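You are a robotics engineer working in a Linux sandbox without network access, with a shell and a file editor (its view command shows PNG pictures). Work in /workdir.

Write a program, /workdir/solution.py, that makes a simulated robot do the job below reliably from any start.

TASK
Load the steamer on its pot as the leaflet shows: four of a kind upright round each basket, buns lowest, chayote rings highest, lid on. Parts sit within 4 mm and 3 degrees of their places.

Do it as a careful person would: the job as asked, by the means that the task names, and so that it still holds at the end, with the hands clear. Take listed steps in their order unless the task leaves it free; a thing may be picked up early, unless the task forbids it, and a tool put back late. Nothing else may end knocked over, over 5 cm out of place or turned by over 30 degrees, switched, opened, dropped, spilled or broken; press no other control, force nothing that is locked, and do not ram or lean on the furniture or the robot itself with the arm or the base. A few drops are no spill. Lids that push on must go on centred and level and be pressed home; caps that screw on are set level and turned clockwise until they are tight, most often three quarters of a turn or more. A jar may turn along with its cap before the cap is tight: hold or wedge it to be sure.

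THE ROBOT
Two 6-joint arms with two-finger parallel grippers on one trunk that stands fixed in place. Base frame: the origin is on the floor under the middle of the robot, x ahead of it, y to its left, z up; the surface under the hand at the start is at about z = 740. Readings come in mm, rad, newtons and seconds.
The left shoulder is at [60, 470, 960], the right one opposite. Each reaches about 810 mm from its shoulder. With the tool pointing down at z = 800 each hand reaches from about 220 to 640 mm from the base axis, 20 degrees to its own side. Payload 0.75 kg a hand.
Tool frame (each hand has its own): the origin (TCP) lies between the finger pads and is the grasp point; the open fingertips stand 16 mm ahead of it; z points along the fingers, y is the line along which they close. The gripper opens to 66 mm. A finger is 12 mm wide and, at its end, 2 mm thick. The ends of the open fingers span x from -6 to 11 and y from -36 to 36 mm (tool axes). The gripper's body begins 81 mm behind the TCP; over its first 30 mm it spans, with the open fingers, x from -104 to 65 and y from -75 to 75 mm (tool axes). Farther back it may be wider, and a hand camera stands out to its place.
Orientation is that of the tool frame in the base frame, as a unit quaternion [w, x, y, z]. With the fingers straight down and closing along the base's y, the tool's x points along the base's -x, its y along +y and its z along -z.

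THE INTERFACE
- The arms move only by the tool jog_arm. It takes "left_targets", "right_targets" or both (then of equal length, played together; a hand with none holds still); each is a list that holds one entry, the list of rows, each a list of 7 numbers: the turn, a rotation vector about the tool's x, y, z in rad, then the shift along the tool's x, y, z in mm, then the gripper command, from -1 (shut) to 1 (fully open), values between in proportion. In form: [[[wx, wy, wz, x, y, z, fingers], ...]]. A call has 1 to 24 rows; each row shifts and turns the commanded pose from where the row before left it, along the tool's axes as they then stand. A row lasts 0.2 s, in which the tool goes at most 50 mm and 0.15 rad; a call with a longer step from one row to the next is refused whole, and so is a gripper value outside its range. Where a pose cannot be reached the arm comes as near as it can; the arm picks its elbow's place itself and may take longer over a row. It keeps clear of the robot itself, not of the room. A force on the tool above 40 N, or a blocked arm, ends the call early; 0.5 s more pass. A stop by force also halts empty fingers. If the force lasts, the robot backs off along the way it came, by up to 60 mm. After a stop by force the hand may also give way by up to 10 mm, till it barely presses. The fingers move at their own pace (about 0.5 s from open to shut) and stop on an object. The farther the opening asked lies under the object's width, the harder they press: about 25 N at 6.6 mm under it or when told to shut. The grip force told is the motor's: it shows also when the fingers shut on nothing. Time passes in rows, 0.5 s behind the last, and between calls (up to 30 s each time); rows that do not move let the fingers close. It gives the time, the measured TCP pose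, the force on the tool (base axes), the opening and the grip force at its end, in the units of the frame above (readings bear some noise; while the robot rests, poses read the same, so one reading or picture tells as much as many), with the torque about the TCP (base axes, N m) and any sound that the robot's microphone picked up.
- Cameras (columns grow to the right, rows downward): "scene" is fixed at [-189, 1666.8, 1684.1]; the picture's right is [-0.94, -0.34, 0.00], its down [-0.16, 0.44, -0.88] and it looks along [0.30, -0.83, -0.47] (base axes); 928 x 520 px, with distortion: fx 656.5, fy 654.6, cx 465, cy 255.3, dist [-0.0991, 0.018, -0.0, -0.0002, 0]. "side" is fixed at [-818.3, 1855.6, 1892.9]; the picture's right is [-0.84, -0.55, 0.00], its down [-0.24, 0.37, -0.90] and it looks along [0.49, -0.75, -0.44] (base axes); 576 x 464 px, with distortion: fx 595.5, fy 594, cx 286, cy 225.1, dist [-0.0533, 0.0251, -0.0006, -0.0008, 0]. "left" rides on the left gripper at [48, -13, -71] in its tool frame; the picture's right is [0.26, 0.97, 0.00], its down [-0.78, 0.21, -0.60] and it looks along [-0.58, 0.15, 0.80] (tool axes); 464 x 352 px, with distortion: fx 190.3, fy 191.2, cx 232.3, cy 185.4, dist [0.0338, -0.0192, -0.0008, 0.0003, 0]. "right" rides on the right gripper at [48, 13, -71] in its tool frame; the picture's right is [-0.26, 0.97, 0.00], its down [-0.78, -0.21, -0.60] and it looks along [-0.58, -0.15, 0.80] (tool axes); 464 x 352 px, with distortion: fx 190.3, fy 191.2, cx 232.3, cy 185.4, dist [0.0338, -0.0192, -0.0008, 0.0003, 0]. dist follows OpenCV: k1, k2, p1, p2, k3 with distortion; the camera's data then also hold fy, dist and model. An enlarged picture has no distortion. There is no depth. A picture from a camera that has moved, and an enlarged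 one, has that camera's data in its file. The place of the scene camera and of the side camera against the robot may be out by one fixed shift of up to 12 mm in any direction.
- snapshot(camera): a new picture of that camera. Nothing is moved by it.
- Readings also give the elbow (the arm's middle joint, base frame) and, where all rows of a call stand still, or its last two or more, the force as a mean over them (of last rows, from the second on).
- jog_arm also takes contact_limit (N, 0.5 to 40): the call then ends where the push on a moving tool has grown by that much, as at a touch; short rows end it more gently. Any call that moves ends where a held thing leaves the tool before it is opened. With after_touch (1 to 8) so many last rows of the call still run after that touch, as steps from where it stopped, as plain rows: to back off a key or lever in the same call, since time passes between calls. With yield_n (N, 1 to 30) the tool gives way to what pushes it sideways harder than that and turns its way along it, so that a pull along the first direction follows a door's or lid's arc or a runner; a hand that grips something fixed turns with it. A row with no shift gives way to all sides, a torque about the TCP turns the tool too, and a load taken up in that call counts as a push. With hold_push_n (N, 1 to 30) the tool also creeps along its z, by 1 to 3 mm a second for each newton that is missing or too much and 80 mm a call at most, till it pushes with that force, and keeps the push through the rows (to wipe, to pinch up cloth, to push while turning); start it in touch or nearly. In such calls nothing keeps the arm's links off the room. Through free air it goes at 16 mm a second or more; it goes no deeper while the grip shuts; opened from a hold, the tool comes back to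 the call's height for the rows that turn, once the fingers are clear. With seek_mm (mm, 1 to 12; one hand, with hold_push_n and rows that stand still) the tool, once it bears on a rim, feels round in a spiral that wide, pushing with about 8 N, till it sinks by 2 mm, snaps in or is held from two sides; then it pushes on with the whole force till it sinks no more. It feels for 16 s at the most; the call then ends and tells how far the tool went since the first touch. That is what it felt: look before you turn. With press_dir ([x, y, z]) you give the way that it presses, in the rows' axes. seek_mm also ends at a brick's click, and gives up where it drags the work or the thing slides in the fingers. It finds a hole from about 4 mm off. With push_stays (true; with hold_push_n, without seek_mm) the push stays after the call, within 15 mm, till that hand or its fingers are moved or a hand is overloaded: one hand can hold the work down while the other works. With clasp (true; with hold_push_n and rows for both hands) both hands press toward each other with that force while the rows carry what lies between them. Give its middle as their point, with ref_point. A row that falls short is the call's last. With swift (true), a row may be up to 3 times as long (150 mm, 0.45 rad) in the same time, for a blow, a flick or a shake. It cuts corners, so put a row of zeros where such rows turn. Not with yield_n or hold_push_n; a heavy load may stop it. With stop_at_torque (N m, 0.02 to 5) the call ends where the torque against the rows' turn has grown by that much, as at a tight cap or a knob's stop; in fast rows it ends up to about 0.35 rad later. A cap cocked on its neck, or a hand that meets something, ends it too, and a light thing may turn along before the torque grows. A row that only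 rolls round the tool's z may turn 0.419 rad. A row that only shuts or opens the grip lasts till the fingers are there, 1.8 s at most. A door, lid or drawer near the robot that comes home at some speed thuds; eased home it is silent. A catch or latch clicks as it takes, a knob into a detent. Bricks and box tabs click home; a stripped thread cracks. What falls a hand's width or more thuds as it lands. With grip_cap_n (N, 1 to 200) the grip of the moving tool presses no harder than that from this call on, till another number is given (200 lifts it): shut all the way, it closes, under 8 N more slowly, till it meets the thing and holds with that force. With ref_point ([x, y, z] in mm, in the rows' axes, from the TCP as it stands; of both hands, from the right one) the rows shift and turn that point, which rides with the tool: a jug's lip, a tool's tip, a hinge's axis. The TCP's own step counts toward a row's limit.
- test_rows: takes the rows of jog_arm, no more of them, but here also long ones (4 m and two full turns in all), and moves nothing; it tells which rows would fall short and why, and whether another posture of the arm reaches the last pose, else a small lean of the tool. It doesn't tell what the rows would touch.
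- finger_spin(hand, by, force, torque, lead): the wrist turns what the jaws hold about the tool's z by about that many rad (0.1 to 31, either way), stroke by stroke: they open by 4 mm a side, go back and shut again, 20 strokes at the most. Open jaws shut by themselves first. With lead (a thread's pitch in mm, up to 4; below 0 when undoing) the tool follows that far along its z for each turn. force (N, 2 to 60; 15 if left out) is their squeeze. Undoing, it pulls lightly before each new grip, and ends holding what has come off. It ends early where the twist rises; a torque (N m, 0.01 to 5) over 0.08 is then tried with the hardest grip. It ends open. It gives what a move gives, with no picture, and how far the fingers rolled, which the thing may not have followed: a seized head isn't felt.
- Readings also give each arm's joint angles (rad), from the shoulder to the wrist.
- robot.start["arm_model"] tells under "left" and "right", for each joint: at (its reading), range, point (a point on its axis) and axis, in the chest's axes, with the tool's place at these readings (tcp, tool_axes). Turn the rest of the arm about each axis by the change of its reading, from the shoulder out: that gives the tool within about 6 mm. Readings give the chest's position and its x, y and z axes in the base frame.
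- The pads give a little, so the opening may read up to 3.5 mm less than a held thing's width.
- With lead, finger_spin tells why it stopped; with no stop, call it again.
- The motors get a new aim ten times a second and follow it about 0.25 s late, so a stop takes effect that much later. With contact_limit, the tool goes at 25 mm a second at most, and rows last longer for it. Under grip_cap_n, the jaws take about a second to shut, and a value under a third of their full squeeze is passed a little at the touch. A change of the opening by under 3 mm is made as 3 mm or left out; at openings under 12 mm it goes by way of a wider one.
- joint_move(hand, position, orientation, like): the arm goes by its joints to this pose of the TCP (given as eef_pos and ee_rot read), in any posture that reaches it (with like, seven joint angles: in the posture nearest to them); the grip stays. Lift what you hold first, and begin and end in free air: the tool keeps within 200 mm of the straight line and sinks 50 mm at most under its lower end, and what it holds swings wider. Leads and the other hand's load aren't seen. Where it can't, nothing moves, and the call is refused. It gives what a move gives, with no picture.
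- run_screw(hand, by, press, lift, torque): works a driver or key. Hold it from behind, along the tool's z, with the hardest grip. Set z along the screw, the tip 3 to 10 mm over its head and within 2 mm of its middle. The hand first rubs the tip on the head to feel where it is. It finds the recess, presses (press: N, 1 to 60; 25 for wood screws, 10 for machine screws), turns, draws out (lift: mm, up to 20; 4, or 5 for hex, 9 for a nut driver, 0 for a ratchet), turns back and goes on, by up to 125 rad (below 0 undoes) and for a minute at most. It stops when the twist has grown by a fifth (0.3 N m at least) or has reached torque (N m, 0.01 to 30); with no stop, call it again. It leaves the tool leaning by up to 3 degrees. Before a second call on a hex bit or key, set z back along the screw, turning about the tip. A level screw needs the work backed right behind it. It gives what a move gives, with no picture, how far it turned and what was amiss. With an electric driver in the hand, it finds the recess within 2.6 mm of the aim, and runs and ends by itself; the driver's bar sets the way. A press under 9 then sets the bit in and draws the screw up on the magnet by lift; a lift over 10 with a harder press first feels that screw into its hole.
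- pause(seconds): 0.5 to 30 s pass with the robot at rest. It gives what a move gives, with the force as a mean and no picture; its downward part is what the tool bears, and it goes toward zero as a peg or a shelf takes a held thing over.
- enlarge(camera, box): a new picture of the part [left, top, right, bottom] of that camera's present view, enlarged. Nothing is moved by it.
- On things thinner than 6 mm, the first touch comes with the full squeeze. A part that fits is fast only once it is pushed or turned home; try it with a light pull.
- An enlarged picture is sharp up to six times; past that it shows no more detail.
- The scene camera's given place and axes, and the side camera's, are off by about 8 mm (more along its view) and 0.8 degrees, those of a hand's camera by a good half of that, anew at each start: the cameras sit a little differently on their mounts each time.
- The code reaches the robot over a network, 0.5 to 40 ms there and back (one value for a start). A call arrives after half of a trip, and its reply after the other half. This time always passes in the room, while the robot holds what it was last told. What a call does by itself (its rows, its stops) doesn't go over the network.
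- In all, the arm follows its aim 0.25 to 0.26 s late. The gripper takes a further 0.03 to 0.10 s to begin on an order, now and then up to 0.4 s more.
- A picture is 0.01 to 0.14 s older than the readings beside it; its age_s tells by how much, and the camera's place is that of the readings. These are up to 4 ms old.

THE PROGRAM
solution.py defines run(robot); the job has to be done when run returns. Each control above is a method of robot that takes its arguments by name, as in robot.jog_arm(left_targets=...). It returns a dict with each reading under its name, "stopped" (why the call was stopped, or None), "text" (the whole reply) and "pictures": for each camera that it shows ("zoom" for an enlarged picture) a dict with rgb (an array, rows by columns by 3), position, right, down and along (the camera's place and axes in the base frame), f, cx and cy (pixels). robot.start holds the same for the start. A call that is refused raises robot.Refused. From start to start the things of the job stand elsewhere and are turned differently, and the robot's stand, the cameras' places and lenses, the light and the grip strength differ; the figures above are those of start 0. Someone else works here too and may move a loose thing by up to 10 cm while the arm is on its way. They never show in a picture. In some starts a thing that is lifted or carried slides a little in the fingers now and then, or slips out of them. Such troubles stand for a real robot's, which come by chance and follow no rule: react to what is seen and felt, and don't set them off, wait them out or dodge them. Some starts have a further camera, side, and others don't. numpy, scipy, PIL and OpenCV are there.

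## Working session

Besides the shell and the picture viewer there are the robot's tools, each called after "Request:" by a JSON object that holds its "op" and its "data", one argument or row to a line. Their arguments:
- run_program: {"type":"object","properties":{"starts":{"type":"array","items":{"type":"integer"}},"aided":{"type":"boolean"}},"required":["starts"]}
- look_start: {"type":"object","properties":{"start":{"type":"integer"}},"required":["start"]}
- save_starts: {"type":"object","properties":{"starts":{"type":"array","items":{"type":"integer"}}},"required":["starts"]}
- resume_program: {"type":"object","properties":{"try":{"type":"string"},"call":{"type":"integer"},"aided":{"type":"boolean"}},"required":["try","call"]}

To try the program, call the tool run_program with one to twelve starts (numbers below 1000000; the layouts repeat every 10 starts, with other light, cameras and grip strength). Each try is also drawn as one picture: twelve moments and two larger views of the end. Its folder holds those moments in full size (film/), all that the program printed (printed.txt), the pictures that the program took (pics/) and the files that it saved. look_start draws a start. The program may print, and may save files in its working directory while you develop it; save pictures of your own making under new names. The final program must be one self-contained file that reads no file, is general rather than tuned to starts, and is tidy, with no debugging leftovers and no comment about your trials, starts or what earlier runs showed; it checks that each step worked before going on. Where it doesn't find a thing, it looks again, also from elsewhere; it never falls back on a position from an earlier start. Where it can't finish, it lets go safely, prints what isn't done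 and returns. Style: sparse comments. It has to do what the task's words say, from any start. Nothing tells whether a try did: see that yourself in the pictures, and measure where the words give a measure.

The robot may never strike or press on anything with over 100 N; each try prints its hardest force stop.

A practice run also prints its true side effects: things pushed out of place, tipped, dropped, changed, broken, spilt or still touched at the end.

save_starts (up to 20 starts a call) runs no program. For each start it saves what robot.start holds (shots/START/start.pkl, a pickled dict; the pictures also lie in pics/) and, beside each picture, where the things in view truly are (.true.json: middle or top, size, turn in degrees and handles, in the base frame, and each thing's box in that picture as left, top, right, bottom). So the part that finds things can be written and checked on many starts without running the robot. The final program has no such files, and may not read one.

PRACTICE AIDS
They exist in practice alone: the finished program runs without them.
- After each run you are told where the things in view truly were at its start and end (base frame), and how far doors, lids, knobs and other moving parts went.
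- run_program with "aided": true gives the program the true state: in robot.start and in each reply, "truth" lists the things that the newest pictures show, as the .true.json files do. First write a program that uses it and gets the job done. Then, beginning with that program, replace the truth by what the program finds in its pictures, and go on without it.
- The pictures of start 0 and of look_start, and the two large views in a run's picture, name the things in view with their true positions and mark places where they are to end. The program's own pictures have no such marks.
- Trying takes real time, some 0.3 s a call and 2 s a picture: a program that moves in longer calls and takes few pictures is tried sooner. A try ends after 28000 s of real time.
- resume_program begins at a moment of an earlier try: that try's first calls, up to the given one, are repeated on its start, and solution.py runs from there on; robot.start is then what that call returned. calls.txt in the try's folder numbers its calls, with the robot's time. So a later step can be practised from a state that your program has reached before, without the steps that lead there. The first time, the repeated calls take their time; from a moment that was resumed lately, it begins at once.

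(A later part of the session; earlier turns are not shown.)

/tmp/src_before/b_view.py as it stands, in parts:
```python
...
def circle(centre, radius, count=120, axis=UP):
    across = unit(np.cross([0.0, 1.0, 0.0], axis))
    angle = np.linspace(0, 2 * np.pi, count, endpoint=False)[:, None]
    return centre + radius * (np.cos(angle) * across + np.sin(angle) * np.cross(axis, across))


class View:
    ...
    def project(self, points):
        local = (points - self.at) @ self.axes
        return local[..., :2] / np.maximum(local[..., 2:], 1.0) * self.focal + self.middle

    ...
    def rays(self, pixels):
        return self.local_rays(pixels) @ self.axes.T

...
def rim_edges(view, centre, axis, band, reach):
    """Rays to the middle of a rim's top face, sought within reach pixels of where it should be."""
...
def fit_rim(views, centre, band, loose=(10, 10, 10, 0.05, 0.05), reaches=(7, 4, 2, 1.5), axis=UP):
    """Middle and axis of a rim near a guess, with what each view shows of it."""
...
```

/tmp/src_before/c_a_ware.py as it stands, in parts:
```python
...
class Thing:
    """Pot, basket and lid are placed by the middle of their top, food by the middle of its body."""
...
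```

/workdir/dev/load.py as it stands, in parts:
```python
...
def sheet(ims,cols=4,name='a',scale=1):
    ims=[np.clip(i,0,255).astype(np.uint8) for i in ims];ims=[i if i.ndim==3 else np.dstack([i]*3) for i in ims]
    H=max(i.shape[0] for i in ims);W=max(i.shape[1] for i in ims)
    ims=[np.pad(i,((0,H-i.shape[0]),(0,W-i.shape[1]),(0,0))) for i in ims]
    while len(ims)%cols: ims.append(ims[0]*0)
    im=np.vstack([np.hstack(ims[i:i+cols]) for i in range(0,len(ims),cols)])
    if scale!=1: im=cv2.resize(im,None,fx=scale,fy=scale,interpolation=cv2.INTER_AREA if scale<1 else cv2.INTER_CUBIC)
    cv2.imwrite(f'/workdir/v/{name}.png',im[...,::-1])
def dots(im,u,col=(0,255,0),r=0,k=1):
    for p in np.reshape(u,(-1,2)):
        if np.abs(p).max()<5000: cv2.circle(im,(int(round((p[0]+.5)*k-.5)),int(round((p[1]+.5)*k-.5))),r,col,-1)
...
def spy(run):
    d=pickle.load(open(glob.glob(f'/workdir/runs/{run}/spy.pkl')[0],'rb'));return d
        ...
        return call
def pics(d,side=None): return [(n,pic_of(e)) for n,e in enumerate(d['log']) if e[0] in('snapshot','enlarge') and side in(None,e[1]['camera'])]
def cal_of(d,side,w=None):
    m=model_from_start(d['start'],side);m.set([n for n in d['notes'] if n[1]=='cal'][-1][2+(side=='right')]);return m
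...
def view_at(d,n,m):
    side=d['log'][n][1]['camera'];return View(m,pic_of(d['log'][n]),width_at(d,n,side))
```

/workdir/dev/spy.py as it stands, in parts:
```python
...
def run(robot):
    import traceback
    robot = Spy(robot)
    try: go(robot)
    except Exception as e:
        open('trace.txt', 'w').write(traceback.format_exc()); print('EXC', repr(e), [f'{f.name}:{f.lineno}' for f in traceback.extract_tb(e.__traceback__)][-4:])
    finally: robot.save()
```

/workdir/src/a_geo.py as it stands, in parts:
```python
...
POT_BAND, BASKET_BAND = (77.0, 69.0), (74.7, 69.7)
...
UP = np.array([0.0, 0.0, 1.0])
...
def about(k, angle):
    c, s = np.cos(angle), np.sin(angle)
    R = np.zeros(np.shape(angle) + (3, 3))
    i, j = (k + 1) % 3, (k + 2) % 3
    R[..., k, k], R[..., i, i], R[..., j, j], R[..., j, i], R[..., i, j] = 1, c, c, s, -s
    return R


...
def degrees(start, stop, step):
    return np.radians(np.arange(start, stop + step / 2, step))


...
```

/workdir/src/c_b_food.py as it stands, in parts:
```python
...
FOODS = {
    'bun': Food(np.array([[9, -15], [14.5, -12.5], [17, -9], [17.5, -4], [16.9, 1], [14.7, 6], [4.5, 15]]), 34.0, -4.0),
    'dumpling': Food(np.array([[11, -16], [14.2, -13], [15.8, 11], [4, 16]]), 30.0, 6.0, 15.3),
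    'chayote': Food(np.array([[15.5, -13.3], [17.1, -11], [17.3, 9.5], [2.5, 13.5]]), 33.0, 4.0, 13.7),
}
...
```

Request:
{"op": "run_program", "data": {
  "starts": [2,5,8,19],
  "aided": true
}}

```text
start 2: the program ran to its end; ended at 304 s after 182 calls; force stops 0; side effects: none; picture: runs/014_start2/film.png
truly, at the start (base frame, mm): small steamer pot middle [508.0, 93.0, 775.0], turned -107.0 degrees; small bamboo basket middle [380.0, 347.0, 778.0], turned -93.0 degrees; white bun middle [430.0, -93.0, 765.0], turned -92.0 degrees; white bun middle [331.0, -317.0, 765.0], turned 137.0 degrees; white bun middle [627.0, -210.0, 765.0], turned 148.0 degrees; white bun middle [365.0, -392.0, 759.0], turned -112.0 degrees; small bamboo basket middle [546.0, 339.0, 778.0], turned -68.0 degrees; yellow pork dumpling middle [335.0, -255.0, 766.0], turned 37.0 degrees; yellow pork dumpling middle [457.0, -365.0, 766.0], turned 83.0 degrees; yellow pork dumpling middle [431.0, -218.0, 766.0], turned 102.0 degrees; yellow pork dumpling middle [541.0, -198.0, 766.0], turned 34.0 degrees; small bamboo basket middle [347.0, 514.0, 778.0], turned 86.0 degrees; stuffed chayote ring middle [652.0, -288.0, 758.0], turned -57.0 degrees; stuffed chayote ring middle [324.0, -189.0, 763.0], turned 45.0 degrees; stuffed chayote ring middle [551.0, -336.0, 763.0], turned 97.0 degrees; stuffed chayote ring middle [483.0, -91.0, 763.0], turned 79.0 degrees
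truly, at the end (base frame, mm): small steamer pot middle [508.0, 93.0, 775.0], turned -107.0 degrees; small bamboo basket middle [507.0, 94.0, 830.0], turned -107.0 degrees; white bun middle [430.0, -93.0, 765.0], turned -92.0 degrees; white bun middle [331.0, -317.0, 765.0], turned 137.0 degrees; white bun middle [627.0, -210.0, 765.0], turned 148.0 degrees; white bun middle [365.0, -392.0, 759.0], turned -112.0 degrees; small bamboo basket middle [509.0, 96.0, 878.0], turned 73.0 degrees; yellow pork dumpling middle [335.0, -255.0, 766.0], turned 37.0 degrees; yellow pork dumpling middle [457.0, -365.0, 766.0], turned 83.0 degrees; yellow pork dumpling middle [431.0, -218.0, 766.0], turned 102.0 degrees; yellow pork dumpling middle [541.0, -198.0, 766.0], turned 34.0 degrees; small bamboo basket middle [508.0, 97.0, 926.0], turned 72.0 degrees; stuffed chayote ring middle [652.0, -288.0, 758.0], turned -57.0 degrees; stuffed chayote ring middle [324.0, -189.0, 763.0], turned 45.0 degrees; stuffed chayote ring middle [551.0, -336.0, 763.0], turned 97.0 degrees; stuffed chayote ring middle [483.0, -91.0, 763.0], turned 79.0 degrees
babababububububuchchchchduduli [505.9  88.5 810. ] 72.6 155.3
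over [ 0.  -0.4 12.8] [ 1.2  1.7 -0. ] [-0.5 -0.2 -0. ]
in [-0.6  0.7  3.2] [-0.7 -0.8 -0.3] 1.4470153252255429
done basket [-0.6  0.9 -0.3] 0.1429246397661559 0.8377494713355874
over [-0.7  0.1 13.9] [ 2.8 -0.2 -0.1] [ 0.4  0.3 -0.1]
in [ 0.5 -0.6  4.8] [-0.3 -0.2 -0.2] 2.3206539753925823
done basket [0.7 1.9 0.6] 0.08864684778261898 0.19121602763661566
over [ 0.5 -0.6 14.4] [ 2.4  0.6 -0.8] [-0.1  0.3 -0.8]
in [ 0.5 -0.4  4. ] [ 0.1  0.3 -0.9] 2.640239558500685
done basket [-0.7  1.3 -0.2] 0.638857874931179 -0.5087629573648306
over [-0.4  0.6 13.6] [ -1.1  -2.3 -89.9] [0.1 0.2 0. ]
in [-0.   0.4  4.4] [0.  0.3 0.4] 2.3526696249419077
done lid [ 0.5  0.1 -0.9] 0.2722652981760863 0.41701077004405157
304.2

start 5: the program ran to its end; ended at 344 s after 208 calls; force stops 0; side effects: none; picture: runs/014_start5/film.png
truly, at the start (base frame, mm): small steamer pot middle [493.0, 39.0, 775.0], turned -173.0 degrees; small bamboo basket middle [398.0, 280.0, 778.0], turned -91.0 degrees; white bun middle [507.0, -159.0, 765.0], turned -1.0 degrees; white bun middle [326.0, -461.0, 755.0], turned -33.0 degrees; white bun middle [623.0, -200.0, 765.0], turned 142.0 degrees; white bun middle [457.0, -429.0, 765.0], turned -151.0 degrees; small bamboo basket middle [564.0, 276.0, 778.0], turned -66.0 degrees; yellow pork dumpling middle [345.0, -343.0, 766.0], turned -171.0 degrees; yellow pork dumpling middle [466.0, -371.0, 766.0], turned 128.0 degrees; yellow pork dumpling middle [332.0, -76.0, 755.0], turned -9.0 degrees; yellow pork dumpling middle [324.0, -280.0, 766.0], turned -169.0 degrees; small bamboo basket middle [402.0, 446.0, 778.0], turned -41.0 degrees; stuffed chayote ring middle [675.0, -264.0, 757.0], turned 91.0 degrees; stuffed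 chayote ring middle [345.0, -163.0, 763.0], turned 108.0 degrees; stuffed chayote ring middle [617.0, -424.0, 763.0], turned 95.0 degrees; stuffed chayote ring middle [585.0, -307.0, 763.0], turned -19.0 degrees
truly, at the end (base frame, mm): small steamer pot middle [493.0, 39.0, 775.0], turned -173.0 degrees; small bamboo basket middle [493.0, 40.0, 830.0], turned -174.0 degrees; white bun middle [507.0, -159.0, 765.0], turned -1.0 degrees; white bun middle [326.0, -461.0, 755.0], turned -33.0 degrees; white bun middle [623.0, -200.0, 765.0], turned 142.0 degrees; white bun middle [457.0, -429.0, 765.0], turned -151.0 degrees; small bamboo basket middle [492.0, 41.0, 878.0], turned 9.0 degrees; yellow pork dumpling middle [345.0, -343.0, 766.0], turned -171.0 degrees; yellow pork dumpling middle [466.0, -371.0, 766.0], turned 128.0 degrees; yellow pork dumpling middle [332.0, -76.0, 755.0], turned -9.0 degrees; yellow pork dumpling middle [324.0, -280.0, 766.0], turned -169.0 degrees; small bamboo basket middle [493.0, 41.0, 926.0], turned 7.0 degrees; stuffed chayote ring middle [675.0, -264.0, 757.0], turned 91.0 degrees; stuffed chayote ring middle [345.0, -163.0, 763.0], turned 108.0 degrees; stuffed chayote ring middle [617.0, -424.0, 763.0], turned 95.0 degrees; stuffed chayote ring middle [585.0, -307.0, 763.0], turned -19.0 degrees
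babababubububuchchchdududuli [484.2  35.4 810. ] 6.9 146.2
over [-0.4 -0.5 14.6] [ 1.3  0.3 -0.9] [-1.2  0.1 -0.9]
in [ 1.2 -0.5  3.8] [-1.6 -0.7 -1. ] 1.1106652397134333
done basket [-0.1  1.2 -0.5] 0.12418947579213904 -0.8074734791088041
over [ 0.1  0.6 14. ] [2.1 1.4 0.8] [0.  0.  0.8]
in [0.4 0.1 4.7] [-0.1 -0.2  1.1] 2.2553101174142256
done basket [-0.4  2.2  0.4] 0.03737354282376081 1.4308937551483103
over [-0.8  0.4 14.5] [2.8 1.5 0.6] [0.3 1.  0.6]
in [-0.1  0.2  5.1] [0.7 1.  1.5] 3.4535342066228174
over [ 0.4 -0.3 13.8] [ 2.6  0.4 -0.9] [ 0.1 -0.  -0.9]
in [ 0.7 -0.   4.3] [ 0.1 -0.3 -0.4] 2.5364634672785575
done basket [-0.   1.4  0.2] 0.7096398297969679 -0.5031851457971156
T the basket does not sit right
T a basket is not where it was
T the basket was not seen over the steamer
T no grip was found that takes the lid to the steamer
T no grip was found that takes the lid to the steamer
T no grip was found that takes the lid to the steamer
344.3

start 8: the program ran to its end; ended at 412 s after 227 calls; force stops 0; side effects: none; picture: runs/014_start8/film.png
truly, at the start (base frame, mm): small steamer pot middle [474.0, 22.0, 775.0], turned -3.0 degrees; small bamboo basket middle [397.0, 238.0, 778.0], turned -96.0 degrees; white bun middle [494.0, -510.0, 755.0], turned 111.0 degrees; white bun middle [405.0, -328.0, 765.0], turned 174.0 degrees; white bun middle [339.0, -359.0, 765.0], turned -155.0 degrees; white bun middle [482.0, -395.0, 765.0], turned -47.0 degrees; small bamboo basket middle [562.0, 219.0, 778.0], turned -71.0 degrees; yellow pork dumpling middle [627.0, -246.0, 766.0], turned -131.0 degrees; yellow pork dumpling middle [562.0, -346.0, 766.0], turned -10.0 degrees; yellow pork dumpling middle [546.0, -529.0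, 755.0], turned 176.0 degrees; yellow pork dumpling middle [305.0, -226.0, 756.0], turned -75.0 degrees; small bamboo basket middle [415.0, 403.0, 778.0], turned -46.0 degrees; stuffed chayote ring middle [614.0, -178.0, 763.0], turned -172.0 degrees; stuffed chayote ring middle [518.0, -232.0, 763.0], turned -179.0 degrees; stuffed chayote ring middle [308.0, -419.0, 759.0], turned -160.0 degrees; stuffed chayote ring middle [323.0, -503.0, 759.0], turned -162.0 degrees
truly, at the end (base frame, mm): small steamer pot middle [473.0, 23.0, 775.0], turned -3.0 degrees; small bamboo basket middle [472.0, 24.0, 830.0], turned 175.0 degrees; white bun middle [494.0, -510.0, 755.0], turned 111.0 degrees; white bun middle [405.0, -328.0, 765.0], turned 174.0 degrees; white bun middle [339.0, -359.0, 765.0], turned -155.0 degrees; white bun middle [482.0, -395.0, 765.0], turned -47.0 degrees; small bamboo basket middle [470.0, 28.0, 883.0], turned 179.0 degrees; yellow pork dumpling middle [627.0, -246.0, 766.0], turned -131.0 degrees; yellow pork dumpling middle [562.0, -346.0, 766.0], turned -10.0 degrees; yellow pork dumpling middle [546.0, -529.0, 755.0], turned 176.0 degrees; yellow pork dumpling middle [305.0, -226.0, 756.0], turned -75.0 degrees; small bamboo basket middle [415.0, 403.0, 778.0], turned -46.0 degrees; stuffed chayote ring middle [614.0, -178.0, 763.0], turned -172.0 degrees; stuffed chayote ring middle [518.0, -232.0, 763.0], turned -179.0 degrees; stuffed chayote ring middle [308.0, -419.0, 759.0], turned -160.0 degrees; stuffed chayote ring middle [323.0, -503.0, 759.0], turned -162.0 degrees
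babababubububuchchchchdududuli [477.7  28.1 810. ] 177.5 153.3
over [-0.4 -0.2 13.4] [ -0.4  -3.4 179.1] [-0.3 -0.4 -0.8]
in [-0.2 -0.1  3.3] [-0.7 -0.7 -1.1] 1.9234613569423795
done basket [ 0.2  1.  -0.4] 0.15973990329269153 -0.9565521147098048
over [-0.2 -0.7 14.7] [ 2.2 -0.1 -1.1] [-0.2 -0.6 -1.1]
in [-0.1 -0.4  4.5] [-0.8 -0.6 -1.2] 1.6540355083815652
done basket [0.2 2.2 0.2] 0.14619670036755372 -2.1958423498535717
T the basket does not sit right
T the basket was not seen over the steamer
T the basket was not seen over the steamer
T the basket was not seen over the steamer
T the basket was not seen over the steamer
T the basket was not seen over the steamer
T no grip was found that takes the lid to the steamer
T no grip was found that takes the lid to the steamer
T no grip was found that takes the lid to the steamer
412.1

start 19: the program ran to its end; ended at 277 s after 175 calls; force stops 0; side effects: none; picture: runs/014_start19/film.png
truly, at the start (base frame, mm): small steamer pot middle [481.0, -34.0, 775.0], turned 9.0 degrees; small bamboo basket middle [381.0, 214.0, 778.0], turned -93.0 degrees; white bun middle [292.0, -443.0, 759.0], turned 94.0 degrees; white bun middle [505.0, -493.0, 765.0], turned 9.0 degrees; white bun middle [402.0, -239.0, 765.0], turned 96.0 degrees; white bun middle [402.0, -483.0, 765.0], turned 174.0 degrees; small bamboo basket middle [547.0, 206.0, 778.0], turned -68.0 degrees; yellow pork dumpling middle [638.0, -251.0, 766.0], turned -70.0 degrees; yellow pork dumpling middle [668.0, -442.0, 755.0], turned -88.0 degrees; yellow pork dumpling middle [341.0, -503.0, 756.0], turned 160.0 degrees; yellow pork dumpling middle [489.0, -411.0, 766.0], turned -168.0 degrees; small bamboo basket middle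 [356.0, 455.0, 775.0], turned 3.0 degrees; stuffed chayote ring middle [652.0, -312.0, 759.0], turned 108.0 degrees; stuffed chayote ring middle [553.0, -261.0, 763.0], turned -93.0 degrees; stuffed chayote ring middle [419.0, -342.0, 763.0], turned -103.0 degrees; stuffed chayote ring middle [589.0, -495.0, 763.0], turned -177.0 degrees
truly, at the end (base frame, mm): small steamer pot middle [481.0, -34.0, 775.0], turned 9.0 degrees; small bamboo basket middle [481.0, -33.0, 830.0], turned -172.0 degrees; white bun middle [292.0, -443.0, 759.0], turned 94.0 degrees; white bun middle [505.0, -493.0, 765.0], turned 9.0 degrees; white bun middle [402.0, -239.0, 765.0], turned 96.0 degrees; white bun middle [402.0, -483.0, 765.0], turned 174.0 degrees; small bamboo basket middle [547.0, 206.0, 778.0], turned -68.0 degrees; yellow pork dumpling middle [638.0, -251.0, 766.0], turned -70.0 degrees; yellow pork dumpling middle [668.0, -442.0, 755.0], turned -88.0 degrees; yellow pork dumpling middle [341.0, -503.0, 756.0], turned 160.0 degrees; yellow pork dumpling middle [489.0, -411.0, 766.0], turned -168.0 degrees; small bamboo basket middle [356.0, 455.0, 775.0], turned 3.0 degrees; stuffed chayote ring middle [652.0, -312.0, 759.0], turned 108.0 degrees; stuffed chayote ring middle [553.0, -261.0, 763.0], turned -93.0 degrees; stuffed chayote ring middle [419.0, -342.0, 763.0], turned -103.0 degrees; stuffed chayote ring middle [589.0, -495.0, 763.0], turned -177.0 degrees
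babababubububuchchchchdudududuli [482.8 -29.6 810. ] 9.4 145.7
T a basket is not where it was
over [-0.4  0.6 13.4] [ 3.4 -0.9 -0.7] [ 1.2  0.2 -0.7]
in [-0.1 -0.3  5. ] [ 0.6 -0.5 -1.5] 3.2778996084879624
over [ 0.2 -0.6 15.9] [ 1.8 -0.9  0.3] [-0.5  0.2  0.3]
in [-0.7 -0.5  3. ] [-0.9 -0.3 -0.7] 1.90817027328593
done basket [ 0.6  0.8 -0.5] 0.11159172959921679 -0.2517327180245264
T a basket has been moved
T a basket is not where it was
T a basket has been moved
T a basket has been moved
T a basket is not where it was
T a basket is not where it was
over [ 0.3 -0.7 15.2] [  -2.3    3.1 -179.6] [-0.2  0.3  0.3]
in [0.2 0.3 4.7] [-0.1  0.3  0.9] 2.575115387017288
done lid [-0.4  0.9 -0.8] 0.4456270990038175 0.9998127645600121
276.8
```

```bash
cd /workdir; cat > dev/show.py <<'E'
exec(open('/workdir/dev/load.py').read())
def T(x): return Thing(**x) if isinstance(x,dict) and 'kind' in x else x
def fmt(x):
    x=T(x)
    if isinstance(x,Thing): return '%s%s y%.1f t%.1f'%(x.kind[:3],x.at.round(1),np.degrees(x.yaw),np.degrees(x.tilt))
    if isinstance(x,(list,tuple)): return '['+', '.join(fmt(i) for i in x)+']'
    if isinstance(x,dict): return 'grip'+str(x['p'].round())+str(x['R'][:,2].round(2))
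    if isinstance(x,float): return '%.2f'%x
    return str(x)
def last_pic(d,n): return max(i for i in range(n) if d['log'][i][0] in('snapshot','enlarge'))
def overlay(v,things):
    im=v.rgb.clip(0,255).astype(np.uint8).copy()
    for t,col in zip(things,[(255,0,0),(0,255,0),(0,0,255),(255,255,0)]):
        t=T(t)
        if not isinstance(t,Thing): continue
        if t.kind in FOODS:
            P=np.concatenate([circle(t.at+z*t.axes[:,2],r,40,t.axes[:,2]) for r,z in FOODS[t.kind].profile]);cv2.polylines(im,[cv2.convexHull(v.project(P).round().astype(np.int32))],True,col,1);dots(im,v.project(t.at+14*t.axes[:,2]),col,2)
        else: dots(im,v.project(circle(t.at,72,120,t.axes[:,2])),col,1)
    return im
def show(run,notes,cols=3,name='a',scale=.9):
    d=spy(run);M={s:cal_of(d,s) for s in('left','right')};ims=[]
    for n in notes(d) if callable(notes) else notes:
        if isinstance(n,int): k,things=n,[]
        else: k,things=last_pic(d,n[0]),[x for x in n[2:] if x is None or isinstance(x,dict)]
        v=view_at(d,k,M[d['log'][k][1]['camera']]);im=overlay(v,things);cv2.putText(im,'%s %d %s'%(run[4:],k,d['log'][k][1]['camera'][0]),(3,16),0,.55,(255,0,255),2);ims.append(im)
    if name: sheet(ims,cols,name,scale)
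    return ims
def notes(run,a=0,b=1e9,skip=('cal','world')):
    for n in spy(run)['notes']:
        if a<=n[0]<=b and n[1] not in skip: print(n[0],*[fmt(x) for x in n[1:]])
if __name__=='__main__' and len(sys.argv)>1: notes(sys.argv[1],*[int(x) for x in sys.argv[2:4]])
E
python3 dev/show.py 014_start19 | grep -v 'step\|watch' | head -20; python3 - <<'E'
exec(open('/workdir/dev/show.py').read())
ims=[]
for r in ('014_start19','014_start5','014_start8'):
    ims+=show(r,lambda d:[n for n in d['notes'] if n[1] in('hover','watch') and (n[4] is None if n[1]=='hover' else n[3] is None)][:3],name=None)
d=spy('014_start19');print([(n,d['log'][n][0][0],d['log'][n][1]['camera'][0]) for n,_ in pics(d) if n>70])
print(fmt([n for n in d['notes'] if n[1]=='world'][0][3][:5]))
sheet(ims,3,scale=.9)
E
```

```text
70 plan basket 5.60 5.57 grip[-58.  44. -13.][-0.17 -0.3  -0.94]
76 hover left bas[381.7 217.5 804.5] y87.6 t1.0 None
78 plan basket 5.58 5.57 grip[ 29.  67. -13.][ 0.3  -0.17 -0.94]
82 hover left bas[381.9 217.4 804.9] y87.7 t0.1 bas[381.8 217.9 805.4] y88.1 t0.1
84 down [-0.03 -0.23 -1.98]
85 shut basket 5.10
97 over [-0.36  0.56 13.4 ] [ 3.43 -0.95 -0.69] [ 1.21  0.19 -0.68]
102 in [-0.11 -0.26  4.99] [ 0.62 -0.49 -1.48] 3.28
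108 over [ 0.22 -0.58 15.86] [ 1.77 -0.87  0.35] [-0.47  0.24  0.35]
114 in [-0.73 -0.46  3.04] [-0.93 -0.26 -0.67] 1.91
117 done basket [ 0.62  0.85 -0.48] 0.11 -0.25
122 plan basket 5.71 5.57 grip[-29. -67. -13.][-0.3   0.17 -0.94]
126 hover left bas[541.2 216.9 801.9] y-67.9 t12.0 None
137 plan basket 5.65 5.57 grip[-65.  33. -13.][-0.12 -0.32 -0.94]
142 hover left bas[542.  216.2 802.4] y-67.8 t10.8 None
144 plan basket 5.90 5.57 grip[-65.  33. -13.][-0.12 -0.32 -0.94]
148 hover left bas[537.6 211.4 804.8] y-69.3 t24.6 bas[547.2 211.  804.6] y-61.7 t24.6
150 plan lid 5.48 5.37 grip[ 0. -1. 23.][-0.17  0.47 -0.87]
154 hover left lid[620.9 455.4 775.4] y-55.0 t5.1 lid[621.1 455.4 775.1] y-55.1 t5.0
158 down [0.75 0.27 1.55]
[(71, 'e', 'r'), (75, 's', 'l'), (77, 'e', 'l'), (79, 'e', 'r'), (81, 's', 'l'), (87, 'e', 'r'), (89, 'e', 'r'), (96, 'e', 'r'), (101, 'e', 'r'), (103, 'e', 'r'), (107, 'e', 'r'), (113, 'e', 'r'), (116, 'e', 'r'), (118, 'e', 'l'), (119, 's', 'l'), (121, 'e', 'l'), (123, 'e', 'r'), (125, 's', 'l'), (127, 'e', 'l'), (128, 's', 'l'), (130, 'e', 'l'), (131, 's', 'l'), (133, 'e', 'l'), (134, 's', 'l'), (136, 'e', 'l'), (138, 'e', 'r'), (141, 's', 'l'), (143, 'e', 'l'), (145, 'e', 'r'), (147, 's', 'l'), (149, 'e', 'l'), (151, 'e', 'r'), (153, 's', 'l'), (162, 'e', 'r'), (164, 'e', 'r'), (167, 'e', 'r'), (171, 'e', 'r'), (174, 'e', 'r')]
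[bas[547.4 211.1 806. ] y-67.0 t0.6, bas[381.9 218.3 806. ] y87.7 t1.1, bas[355.8 459.6 806. ] y3.4 t6.6, lid[620.2 455.8 774.2] y-55.0 t5.5, bun[ 406.8 -236.2  761.9] y0.0 t0.0]
```

View /workdir/v/a.png

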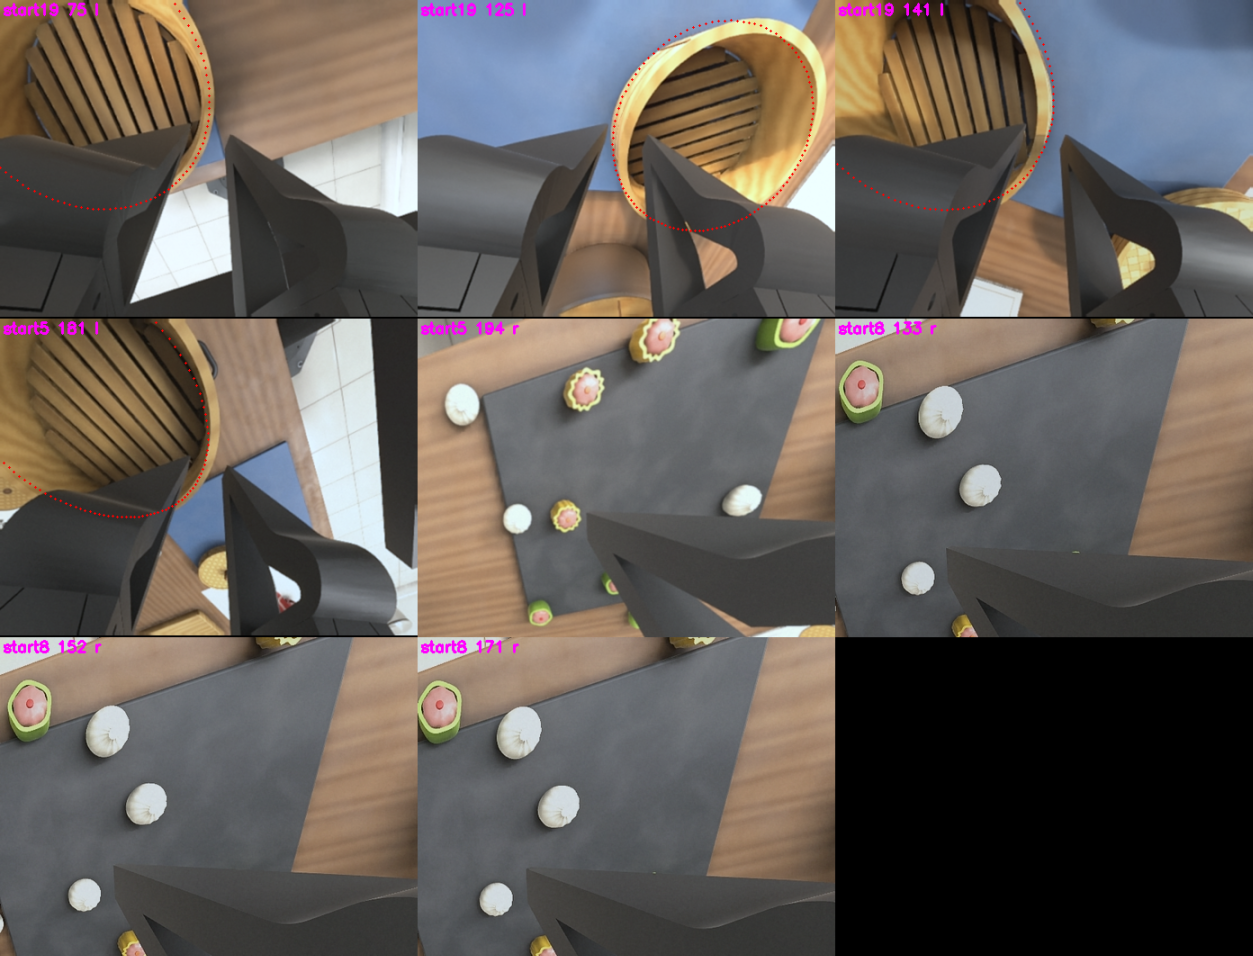

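```bash
cd /workdir; python3 - <<'E'
exec(open('/workdir/dev/show.py').read())
d=spy('014_start19');m=cal_of(d,'left');ims=[]
b=Thing('basket',np.array([547.4,211.1,806.]),about(2,np.radians(-67)))
for n in (118,119,121,127,130,143):
    v=view_at(d,n,m);f=fit_rim([v],b.at,BASKET_BAND);print(n,v.at,v.zoom,f[0],f[1]*57,f[2][0].share,len(f[2][0].rays))
    im=v.rgb.clip(0,255).astype(np.uint8).copy();e=rim_edges(v,b.at,UP,BASKET_BAND,7);dots(im,v.project(v.at+e[0]@v.axes.T*100),(255,0,0),1);dots(im,v.project(v.at+f[2][0].rays@v.axes.T*100),(0,0,255),1);ims.append(im)
sheet(ims,3,scale=.93)
E
```

```text
118 [ 580.43  222.23 1003.09] 1.86547556489753 [542.92 220.6  798.48] [-2.55 14.13 55.16] 0.5504587155963303 60
119 [ 580.43  222.23 1003.09] 1.0 [548.82 211.23 804.51] [ 2.24  0.47 56.95] 0.7373737373737373 73
121 [ 582.62  221.93 1004.11] 1.8723068838675774 [542.57 220.04 798.41] [-2.42 13.23 55.39] 0.5462962962962963 59
127 [ 513.44  198.88 1001.65] 1.7577509196006305 [547.55 221.5  799.2 ] [-4.89 12.34 55.43] 0.5648148148148148 61
130 [ 574.56  227.58 1000.73] 1.8723068838675774 [540.63 219.84 798.9 ] [-6.5  13.86 54.91] 0.616822429906542 66
143 [ 506.68  214.01 1001.86] 1.8807146610614816 [548.04 211.41 805.89] [ 0.42 -0.41 57.  ] 0.822429906542056 88
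```

View /workdir/v/a.png

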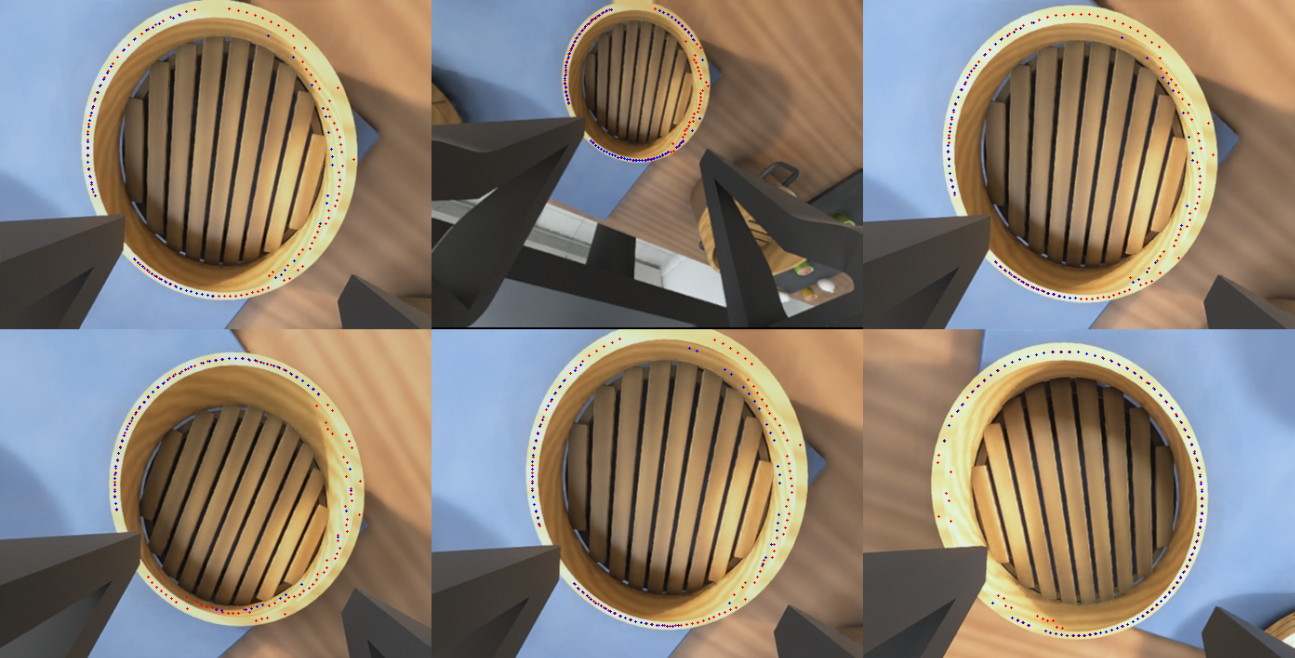

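```bash
cd /workdir && ls && wc -l src/*.py dev/*.py && cat dev/build.sh && cat src/a_geo.py
```

```text
__pycache__
dev
mosaic.py
pics
rect.py
runs
shots
solution.py
src
start0
tab.py
v
   206 src/a_geo.py
   225 src/b_view.py
   152 src/c_a_ware.py
   205 src/c_b_food.py
    91 src/d_calib.py
   301 src/e_arm.py
   295 src/f_scene.py
   218 src/g_ware.py
    22 dev/an1.py
    14 dev/an2.py
    50 dev/an3.py
    40 dev/an4.py
    16 dev/base0.py
    26 dev/exp0.py
    46 dev/exp1.py
    21 dev/exp2.py
    21 dev/exp3.py
    14 dev/exp4.py
    22 dev/kin0.py
    63 dev/load.py
    31 dev/rim0.py
    31 dev/show.py
    42 dev/spy.py
    50 dev/truepose.py
  2202 total
#!/bin/bash
cd /workdir; cat src/?_*.py > solution.py; for f in "$@"; do cat dev/$f.py >> solution.py; done; python3 -m py_compile solution.py && wc -l solution.py
"""Load a dim sum steamer: three baskets on the pot, four pieces of food in each, lid on top.

Lengths are in mm and angles in rad. All things are found with the hand cameras.
"""
import itertools
from dataclasses import dataclass, field

import cv2
import numpy as np
from scipy.ndimage import gaussian_filter1d
from scipy.optimize import least_squares, minimize
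from scipy.signal import fftconvolve
from scipy.spatial.transform import Rotation

TABLE, MAT = 740.0, 750.0
POT_RIM = 810.0
POT_BAND, BASKET_BAND = (77.0, 69.0), (74.7, 69.7)
BASKET_HEIGHT, BASKET_PITCH, BASKET_DEPTH = 56.0, 48.0, 43.5
LID_PITCH, KNOB_HEIGHT = 22.0, 18.0
SLAT_PITCH, WEAVE_PITCH = 15.0, 9.87
SLOT_RADIUS = 37.0
DIP = np.radians(2.5)

SHOULDER = {'left': np.array([60.0, 470.0, 960.0]), 'right': np.array([60.0, -470.0, 960.0])}
UPPER_ARM, FOREARM, HAND = np.array([59.55, 0.0, 300.0]), 300.0, 199.75
ELBOW_STRAIGHT = np.arctan2(UPPER_ARM[0], UPPER_ARM[2])
JOINT_LOW = np.array([-1.9, -1.2, ELBOW_STRAIGHT + 0.28, -1.6, 0.25, -2.85])
JOINT_HIGH = np.array([1.9, 1.13, 2.7, 1.6, 2.08, 2.85])
FINGERTIP, PAD = np.array([3.5, 0.0, 16.0]), np.array([3.5, 0.0, 11.0])
FINGER_OUTLINE = np.array([[11.8, 7.7, 0.5], [8.4, 0.7, 16.8], [-1.5, 0.3, 15.7], [-6.4, 1.5, 0.5]])
LINE_OF_SIGHT = np.array([-0.26, 0.0, 0.966])
UP = np.array([0.0, 0.0, 1.0])


class Trouble(Exception):
    """A step could not be done."""


# ---------------------------------------------------------------- geometry

def norm(v):
    return np.linalg.norm(v, axis=-1)


def unit(v):
    return v / norm(v)[..., None]


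def wrap(angle, period=2 * np.pi):
    return (angle + period / 2) % period - period / 2


def heading(angle):
    return np.stack([np.cos(angle), np.sin(angle), np.zeros_like(angle)], -1)


def bearing(v):
    return np.arctan2(v[..., 1], v[..., 0])


def at_height(p, z):
    return np.array([p[0], p[1], z])


def apply(R, v):
    return (R @ np.asarray(v)[..., None])[..., 0]


def turn(vector):
    return Rotation.from_rotvec(vector).as_matrix()


def turn_vector(R):
    return Rotation.from_matrix(R).as_rotvec()


def about(k, angle):
    c, s = np.cos(angle), np.sin(angle)
    R = np.zeros(np.shape(angle) + (3, 3))
    i, j = (k + 1) % 3, (k + 2) % 3
    R[..., k, k], R[..., i, i], R[..., j, j], R[..., j, i], R[..., i, j] = 1, c, c, s, -s
    return R


def tool_axes(yaw, lean=0.0):
    """Fingers down, then leant so that they point toward the heading yaw."""
    return about(2, yaw) @ about(1, np.pi - lean)


def tilt_of(axis):
    return np.arccos(np.clip(axis[2], -1, 1))


def grid(*axes):
    return [a.ravel() for a in np.meshgrid(*axes, indexing='ij')]


def degrees(start, stop, step):
    return np.radians(np.arange(start, stop + step / 2, step))


def chain(q):
    """TCP, tool axes, elbow and wrist, measured from the shoulder."""
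    upper = about(2, q[..., 0]) @ about(1, q[..., 1])
    fore = upper @ about(1, q[..., 2])
    R = fore @ about(2, q[..., 3]) @ about(1, q[..., 4]) @ about(2, q[..., 5])
    elbow = upper @ UPPER_ARM
    wrist = elbow + FOREARM * fore[..., 2]
    return wrist + HAND * R[..., 2], R, elbow, wrist


def solve_chain(p, R):
    """Joint angles for a TCP measured from the shoulder; out of reach, the elbow comes out straight."""
    w = p - HAND * R[..., 2]
    upper = norm(UPPER_ARM)
    bend = np.arccos(np.clip((norm(w) ** 2 - upper ** 2 - FOREARM ** 2) / (2 * upper * FOREARM), -1, 1))
    pan, elbow = bearing(w), bend + ELBOW_STRAIGHT
    lift = (np.arctan2(norm(w[..., :2]), w[..., 2]) - ELBOW_STRAIGHT
            - np.arctan2(FOREARM * np.sin(bend), upper + FOREARM * np.cos(bend)))
    M = np.swapaxes(about(2, pan) @ about(1, lift + elbow), -1, -2) @ R
    return np.stack([pan, lift, elbow, np.arctan2(M[..., 1, 2], M[..., 0, 2]),
                     np.arccos(np.clip(M[..., 2, 2], -1, 1)), np.arctan2(M[..., 2, 1], -M[..., 2, 0])], -1)


def gravity_torques(q):
    _, R, elbow, wrist = chain(q)
    pitch = heading(q[..., 0] + np.pi / 2)
    fore = (wrist - elbow) / FOREARM
    hand = wrist + R @ np.array([-8.0, 0.0, 90.0])
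    levers = [(0.8 * elbow / 2 + 0.7 * (elbow + wrist) / 2 + 0.8 * hand, pitch),
              (0.7 * (wrist - elbow) / 2 + 0.8 * (hand - elbow), pitch),
              (0.8 * (hand - wrist), fore),
              (0.8 * (hand - wrist), unit(np.cross(fore, R[..., 2]) + 1e-9))]
    torques = np.zeros(q.shape)
    for j, (lever, axis) in enumerate(levers, 1):
        torques[..., j] = (np.cross(lever, -UP) * axis).sum(-1) * 0.00981
    return torques


def joint_margin(q):
    return np.minimum(q - JOINT_LOW, JOINT_HIGH - q).min(-1)


def gripper_points(width):
    """Points on the fingers and on the gripper's body, in tool axes."""
    s = np.arange(0.0, 67.0, 3.0)
    inner, outer = width / 2 + 0 * s, width / 2 + 2 + np.minimum(0.47 * s, 29)
    front, back = 9.3 + 0.316 * s, -0.3 - 0.42 * s
    fingers = [np.c_[x, side * y, 16 - s] for side in (-1, 1)
               for x, y in ((front, inner), (front, outer), (back, inner), (back, outer), ((front + back) / 2, outer))]
    boxes = [((-22, 22), np.linspace(-76, 76, 7), (-62, -81, -105)),
             ((40, 66), (-24, 0, 24), (-60, -85)),
             ((-125, -100, -60), (-36, 0, 36), (-81, -110, -140)),
             ((-35, 35), (-35, 35), (-120, -160, -200, -230))]
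    return np.concatenate(fingers), np.concatenate([np.stack(grid(*box), -1) for box in boxes]).astype(float)


def read_pose(reply, side):
    w, x, y, z = reply[side + '_ee_rot']
    return np.array(reply[side + '_eef_pos'], float), Rotation.from_quat([x, y, z, w]).as_matrix()


def picture_axes(picture):
    return Rotation.from_matrix(np.stack([picture['right'], picture['down'], picture['along']], 1)).as_matrix()


class ArmModel:
    """Where the hand and its camera truly are, given the joint readings."""

    # base shift, base tilt, joint offsets, give of joints 1 to 4 per N m, camera shift, camera turn
    SPREAD = np.r_[8, 8, 20, 0.006, 0.006, [0.015] * 3, [0.05] * 3, 0.0015, 0.0015, 0.004, 0.004, [4] * 3, [0.006] * 3]

    def __init__(self, side, start):
        p, R = read_pose(start, side)
        picture = start['pictures'][side]
        self.shoulder = SHOULDER[side]
        self.mount_at, self.mount_axes = R.T @ (picture['position'] - p), R.T @ picture_axes(picture)
        self.lens = np.array([picture['f'], picture['cx'], picture['cy']])
        self.white = np.ones(3, np.float32)
        self.set(np.zeros(len(self.SPREAD)))

    def set(self, errors):
        self.errors = errors
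        e = errors * self.SPREAD
        self.base, self.base_axes = self.shoulder + e[:3], turn([e[3], e[4], 0])
        self.offsets, self.give = e[5:11], np.r_[0, e[11:15], 0]
        self.camera_at, self.camera_axes = self.mount_at + e[15:18], turn(e[18:21]) @ self.mount_axes

    def pose(self, q, torques=None):
        p, R = chain(q + self.offsets + self.give * (gravity_torques(q) if torques is None else torques))[:2]
        return self.base + p @ self.base_axes.T, self.base_axes @ R

    def camera(self, q, torques=None):
        p, R = self.pose(q, torques)
        return p + R @ self.camera_at, R @ self.camera_axes

    def joints(self, p, R):
        q = solve_chain((p - self.base) @ self.base_axes, self.base_axes.T @ R)
        straight = q[..., 2] <= ELBOW_STRAIGHT
        q = q - self.offsets - self.give * gravity_torques(q - self.offsets)
        q[..., 2] = np.where(straight, 0.0, q[..., 2])
        return q

    def joints_of_picture(self, picture):
        R = picture_axes(picture) @ self.mount_axes.T
        return solve_chain(np.asarray(picture['position']) - R @ self.mount_at - self.shoulder, R)
```

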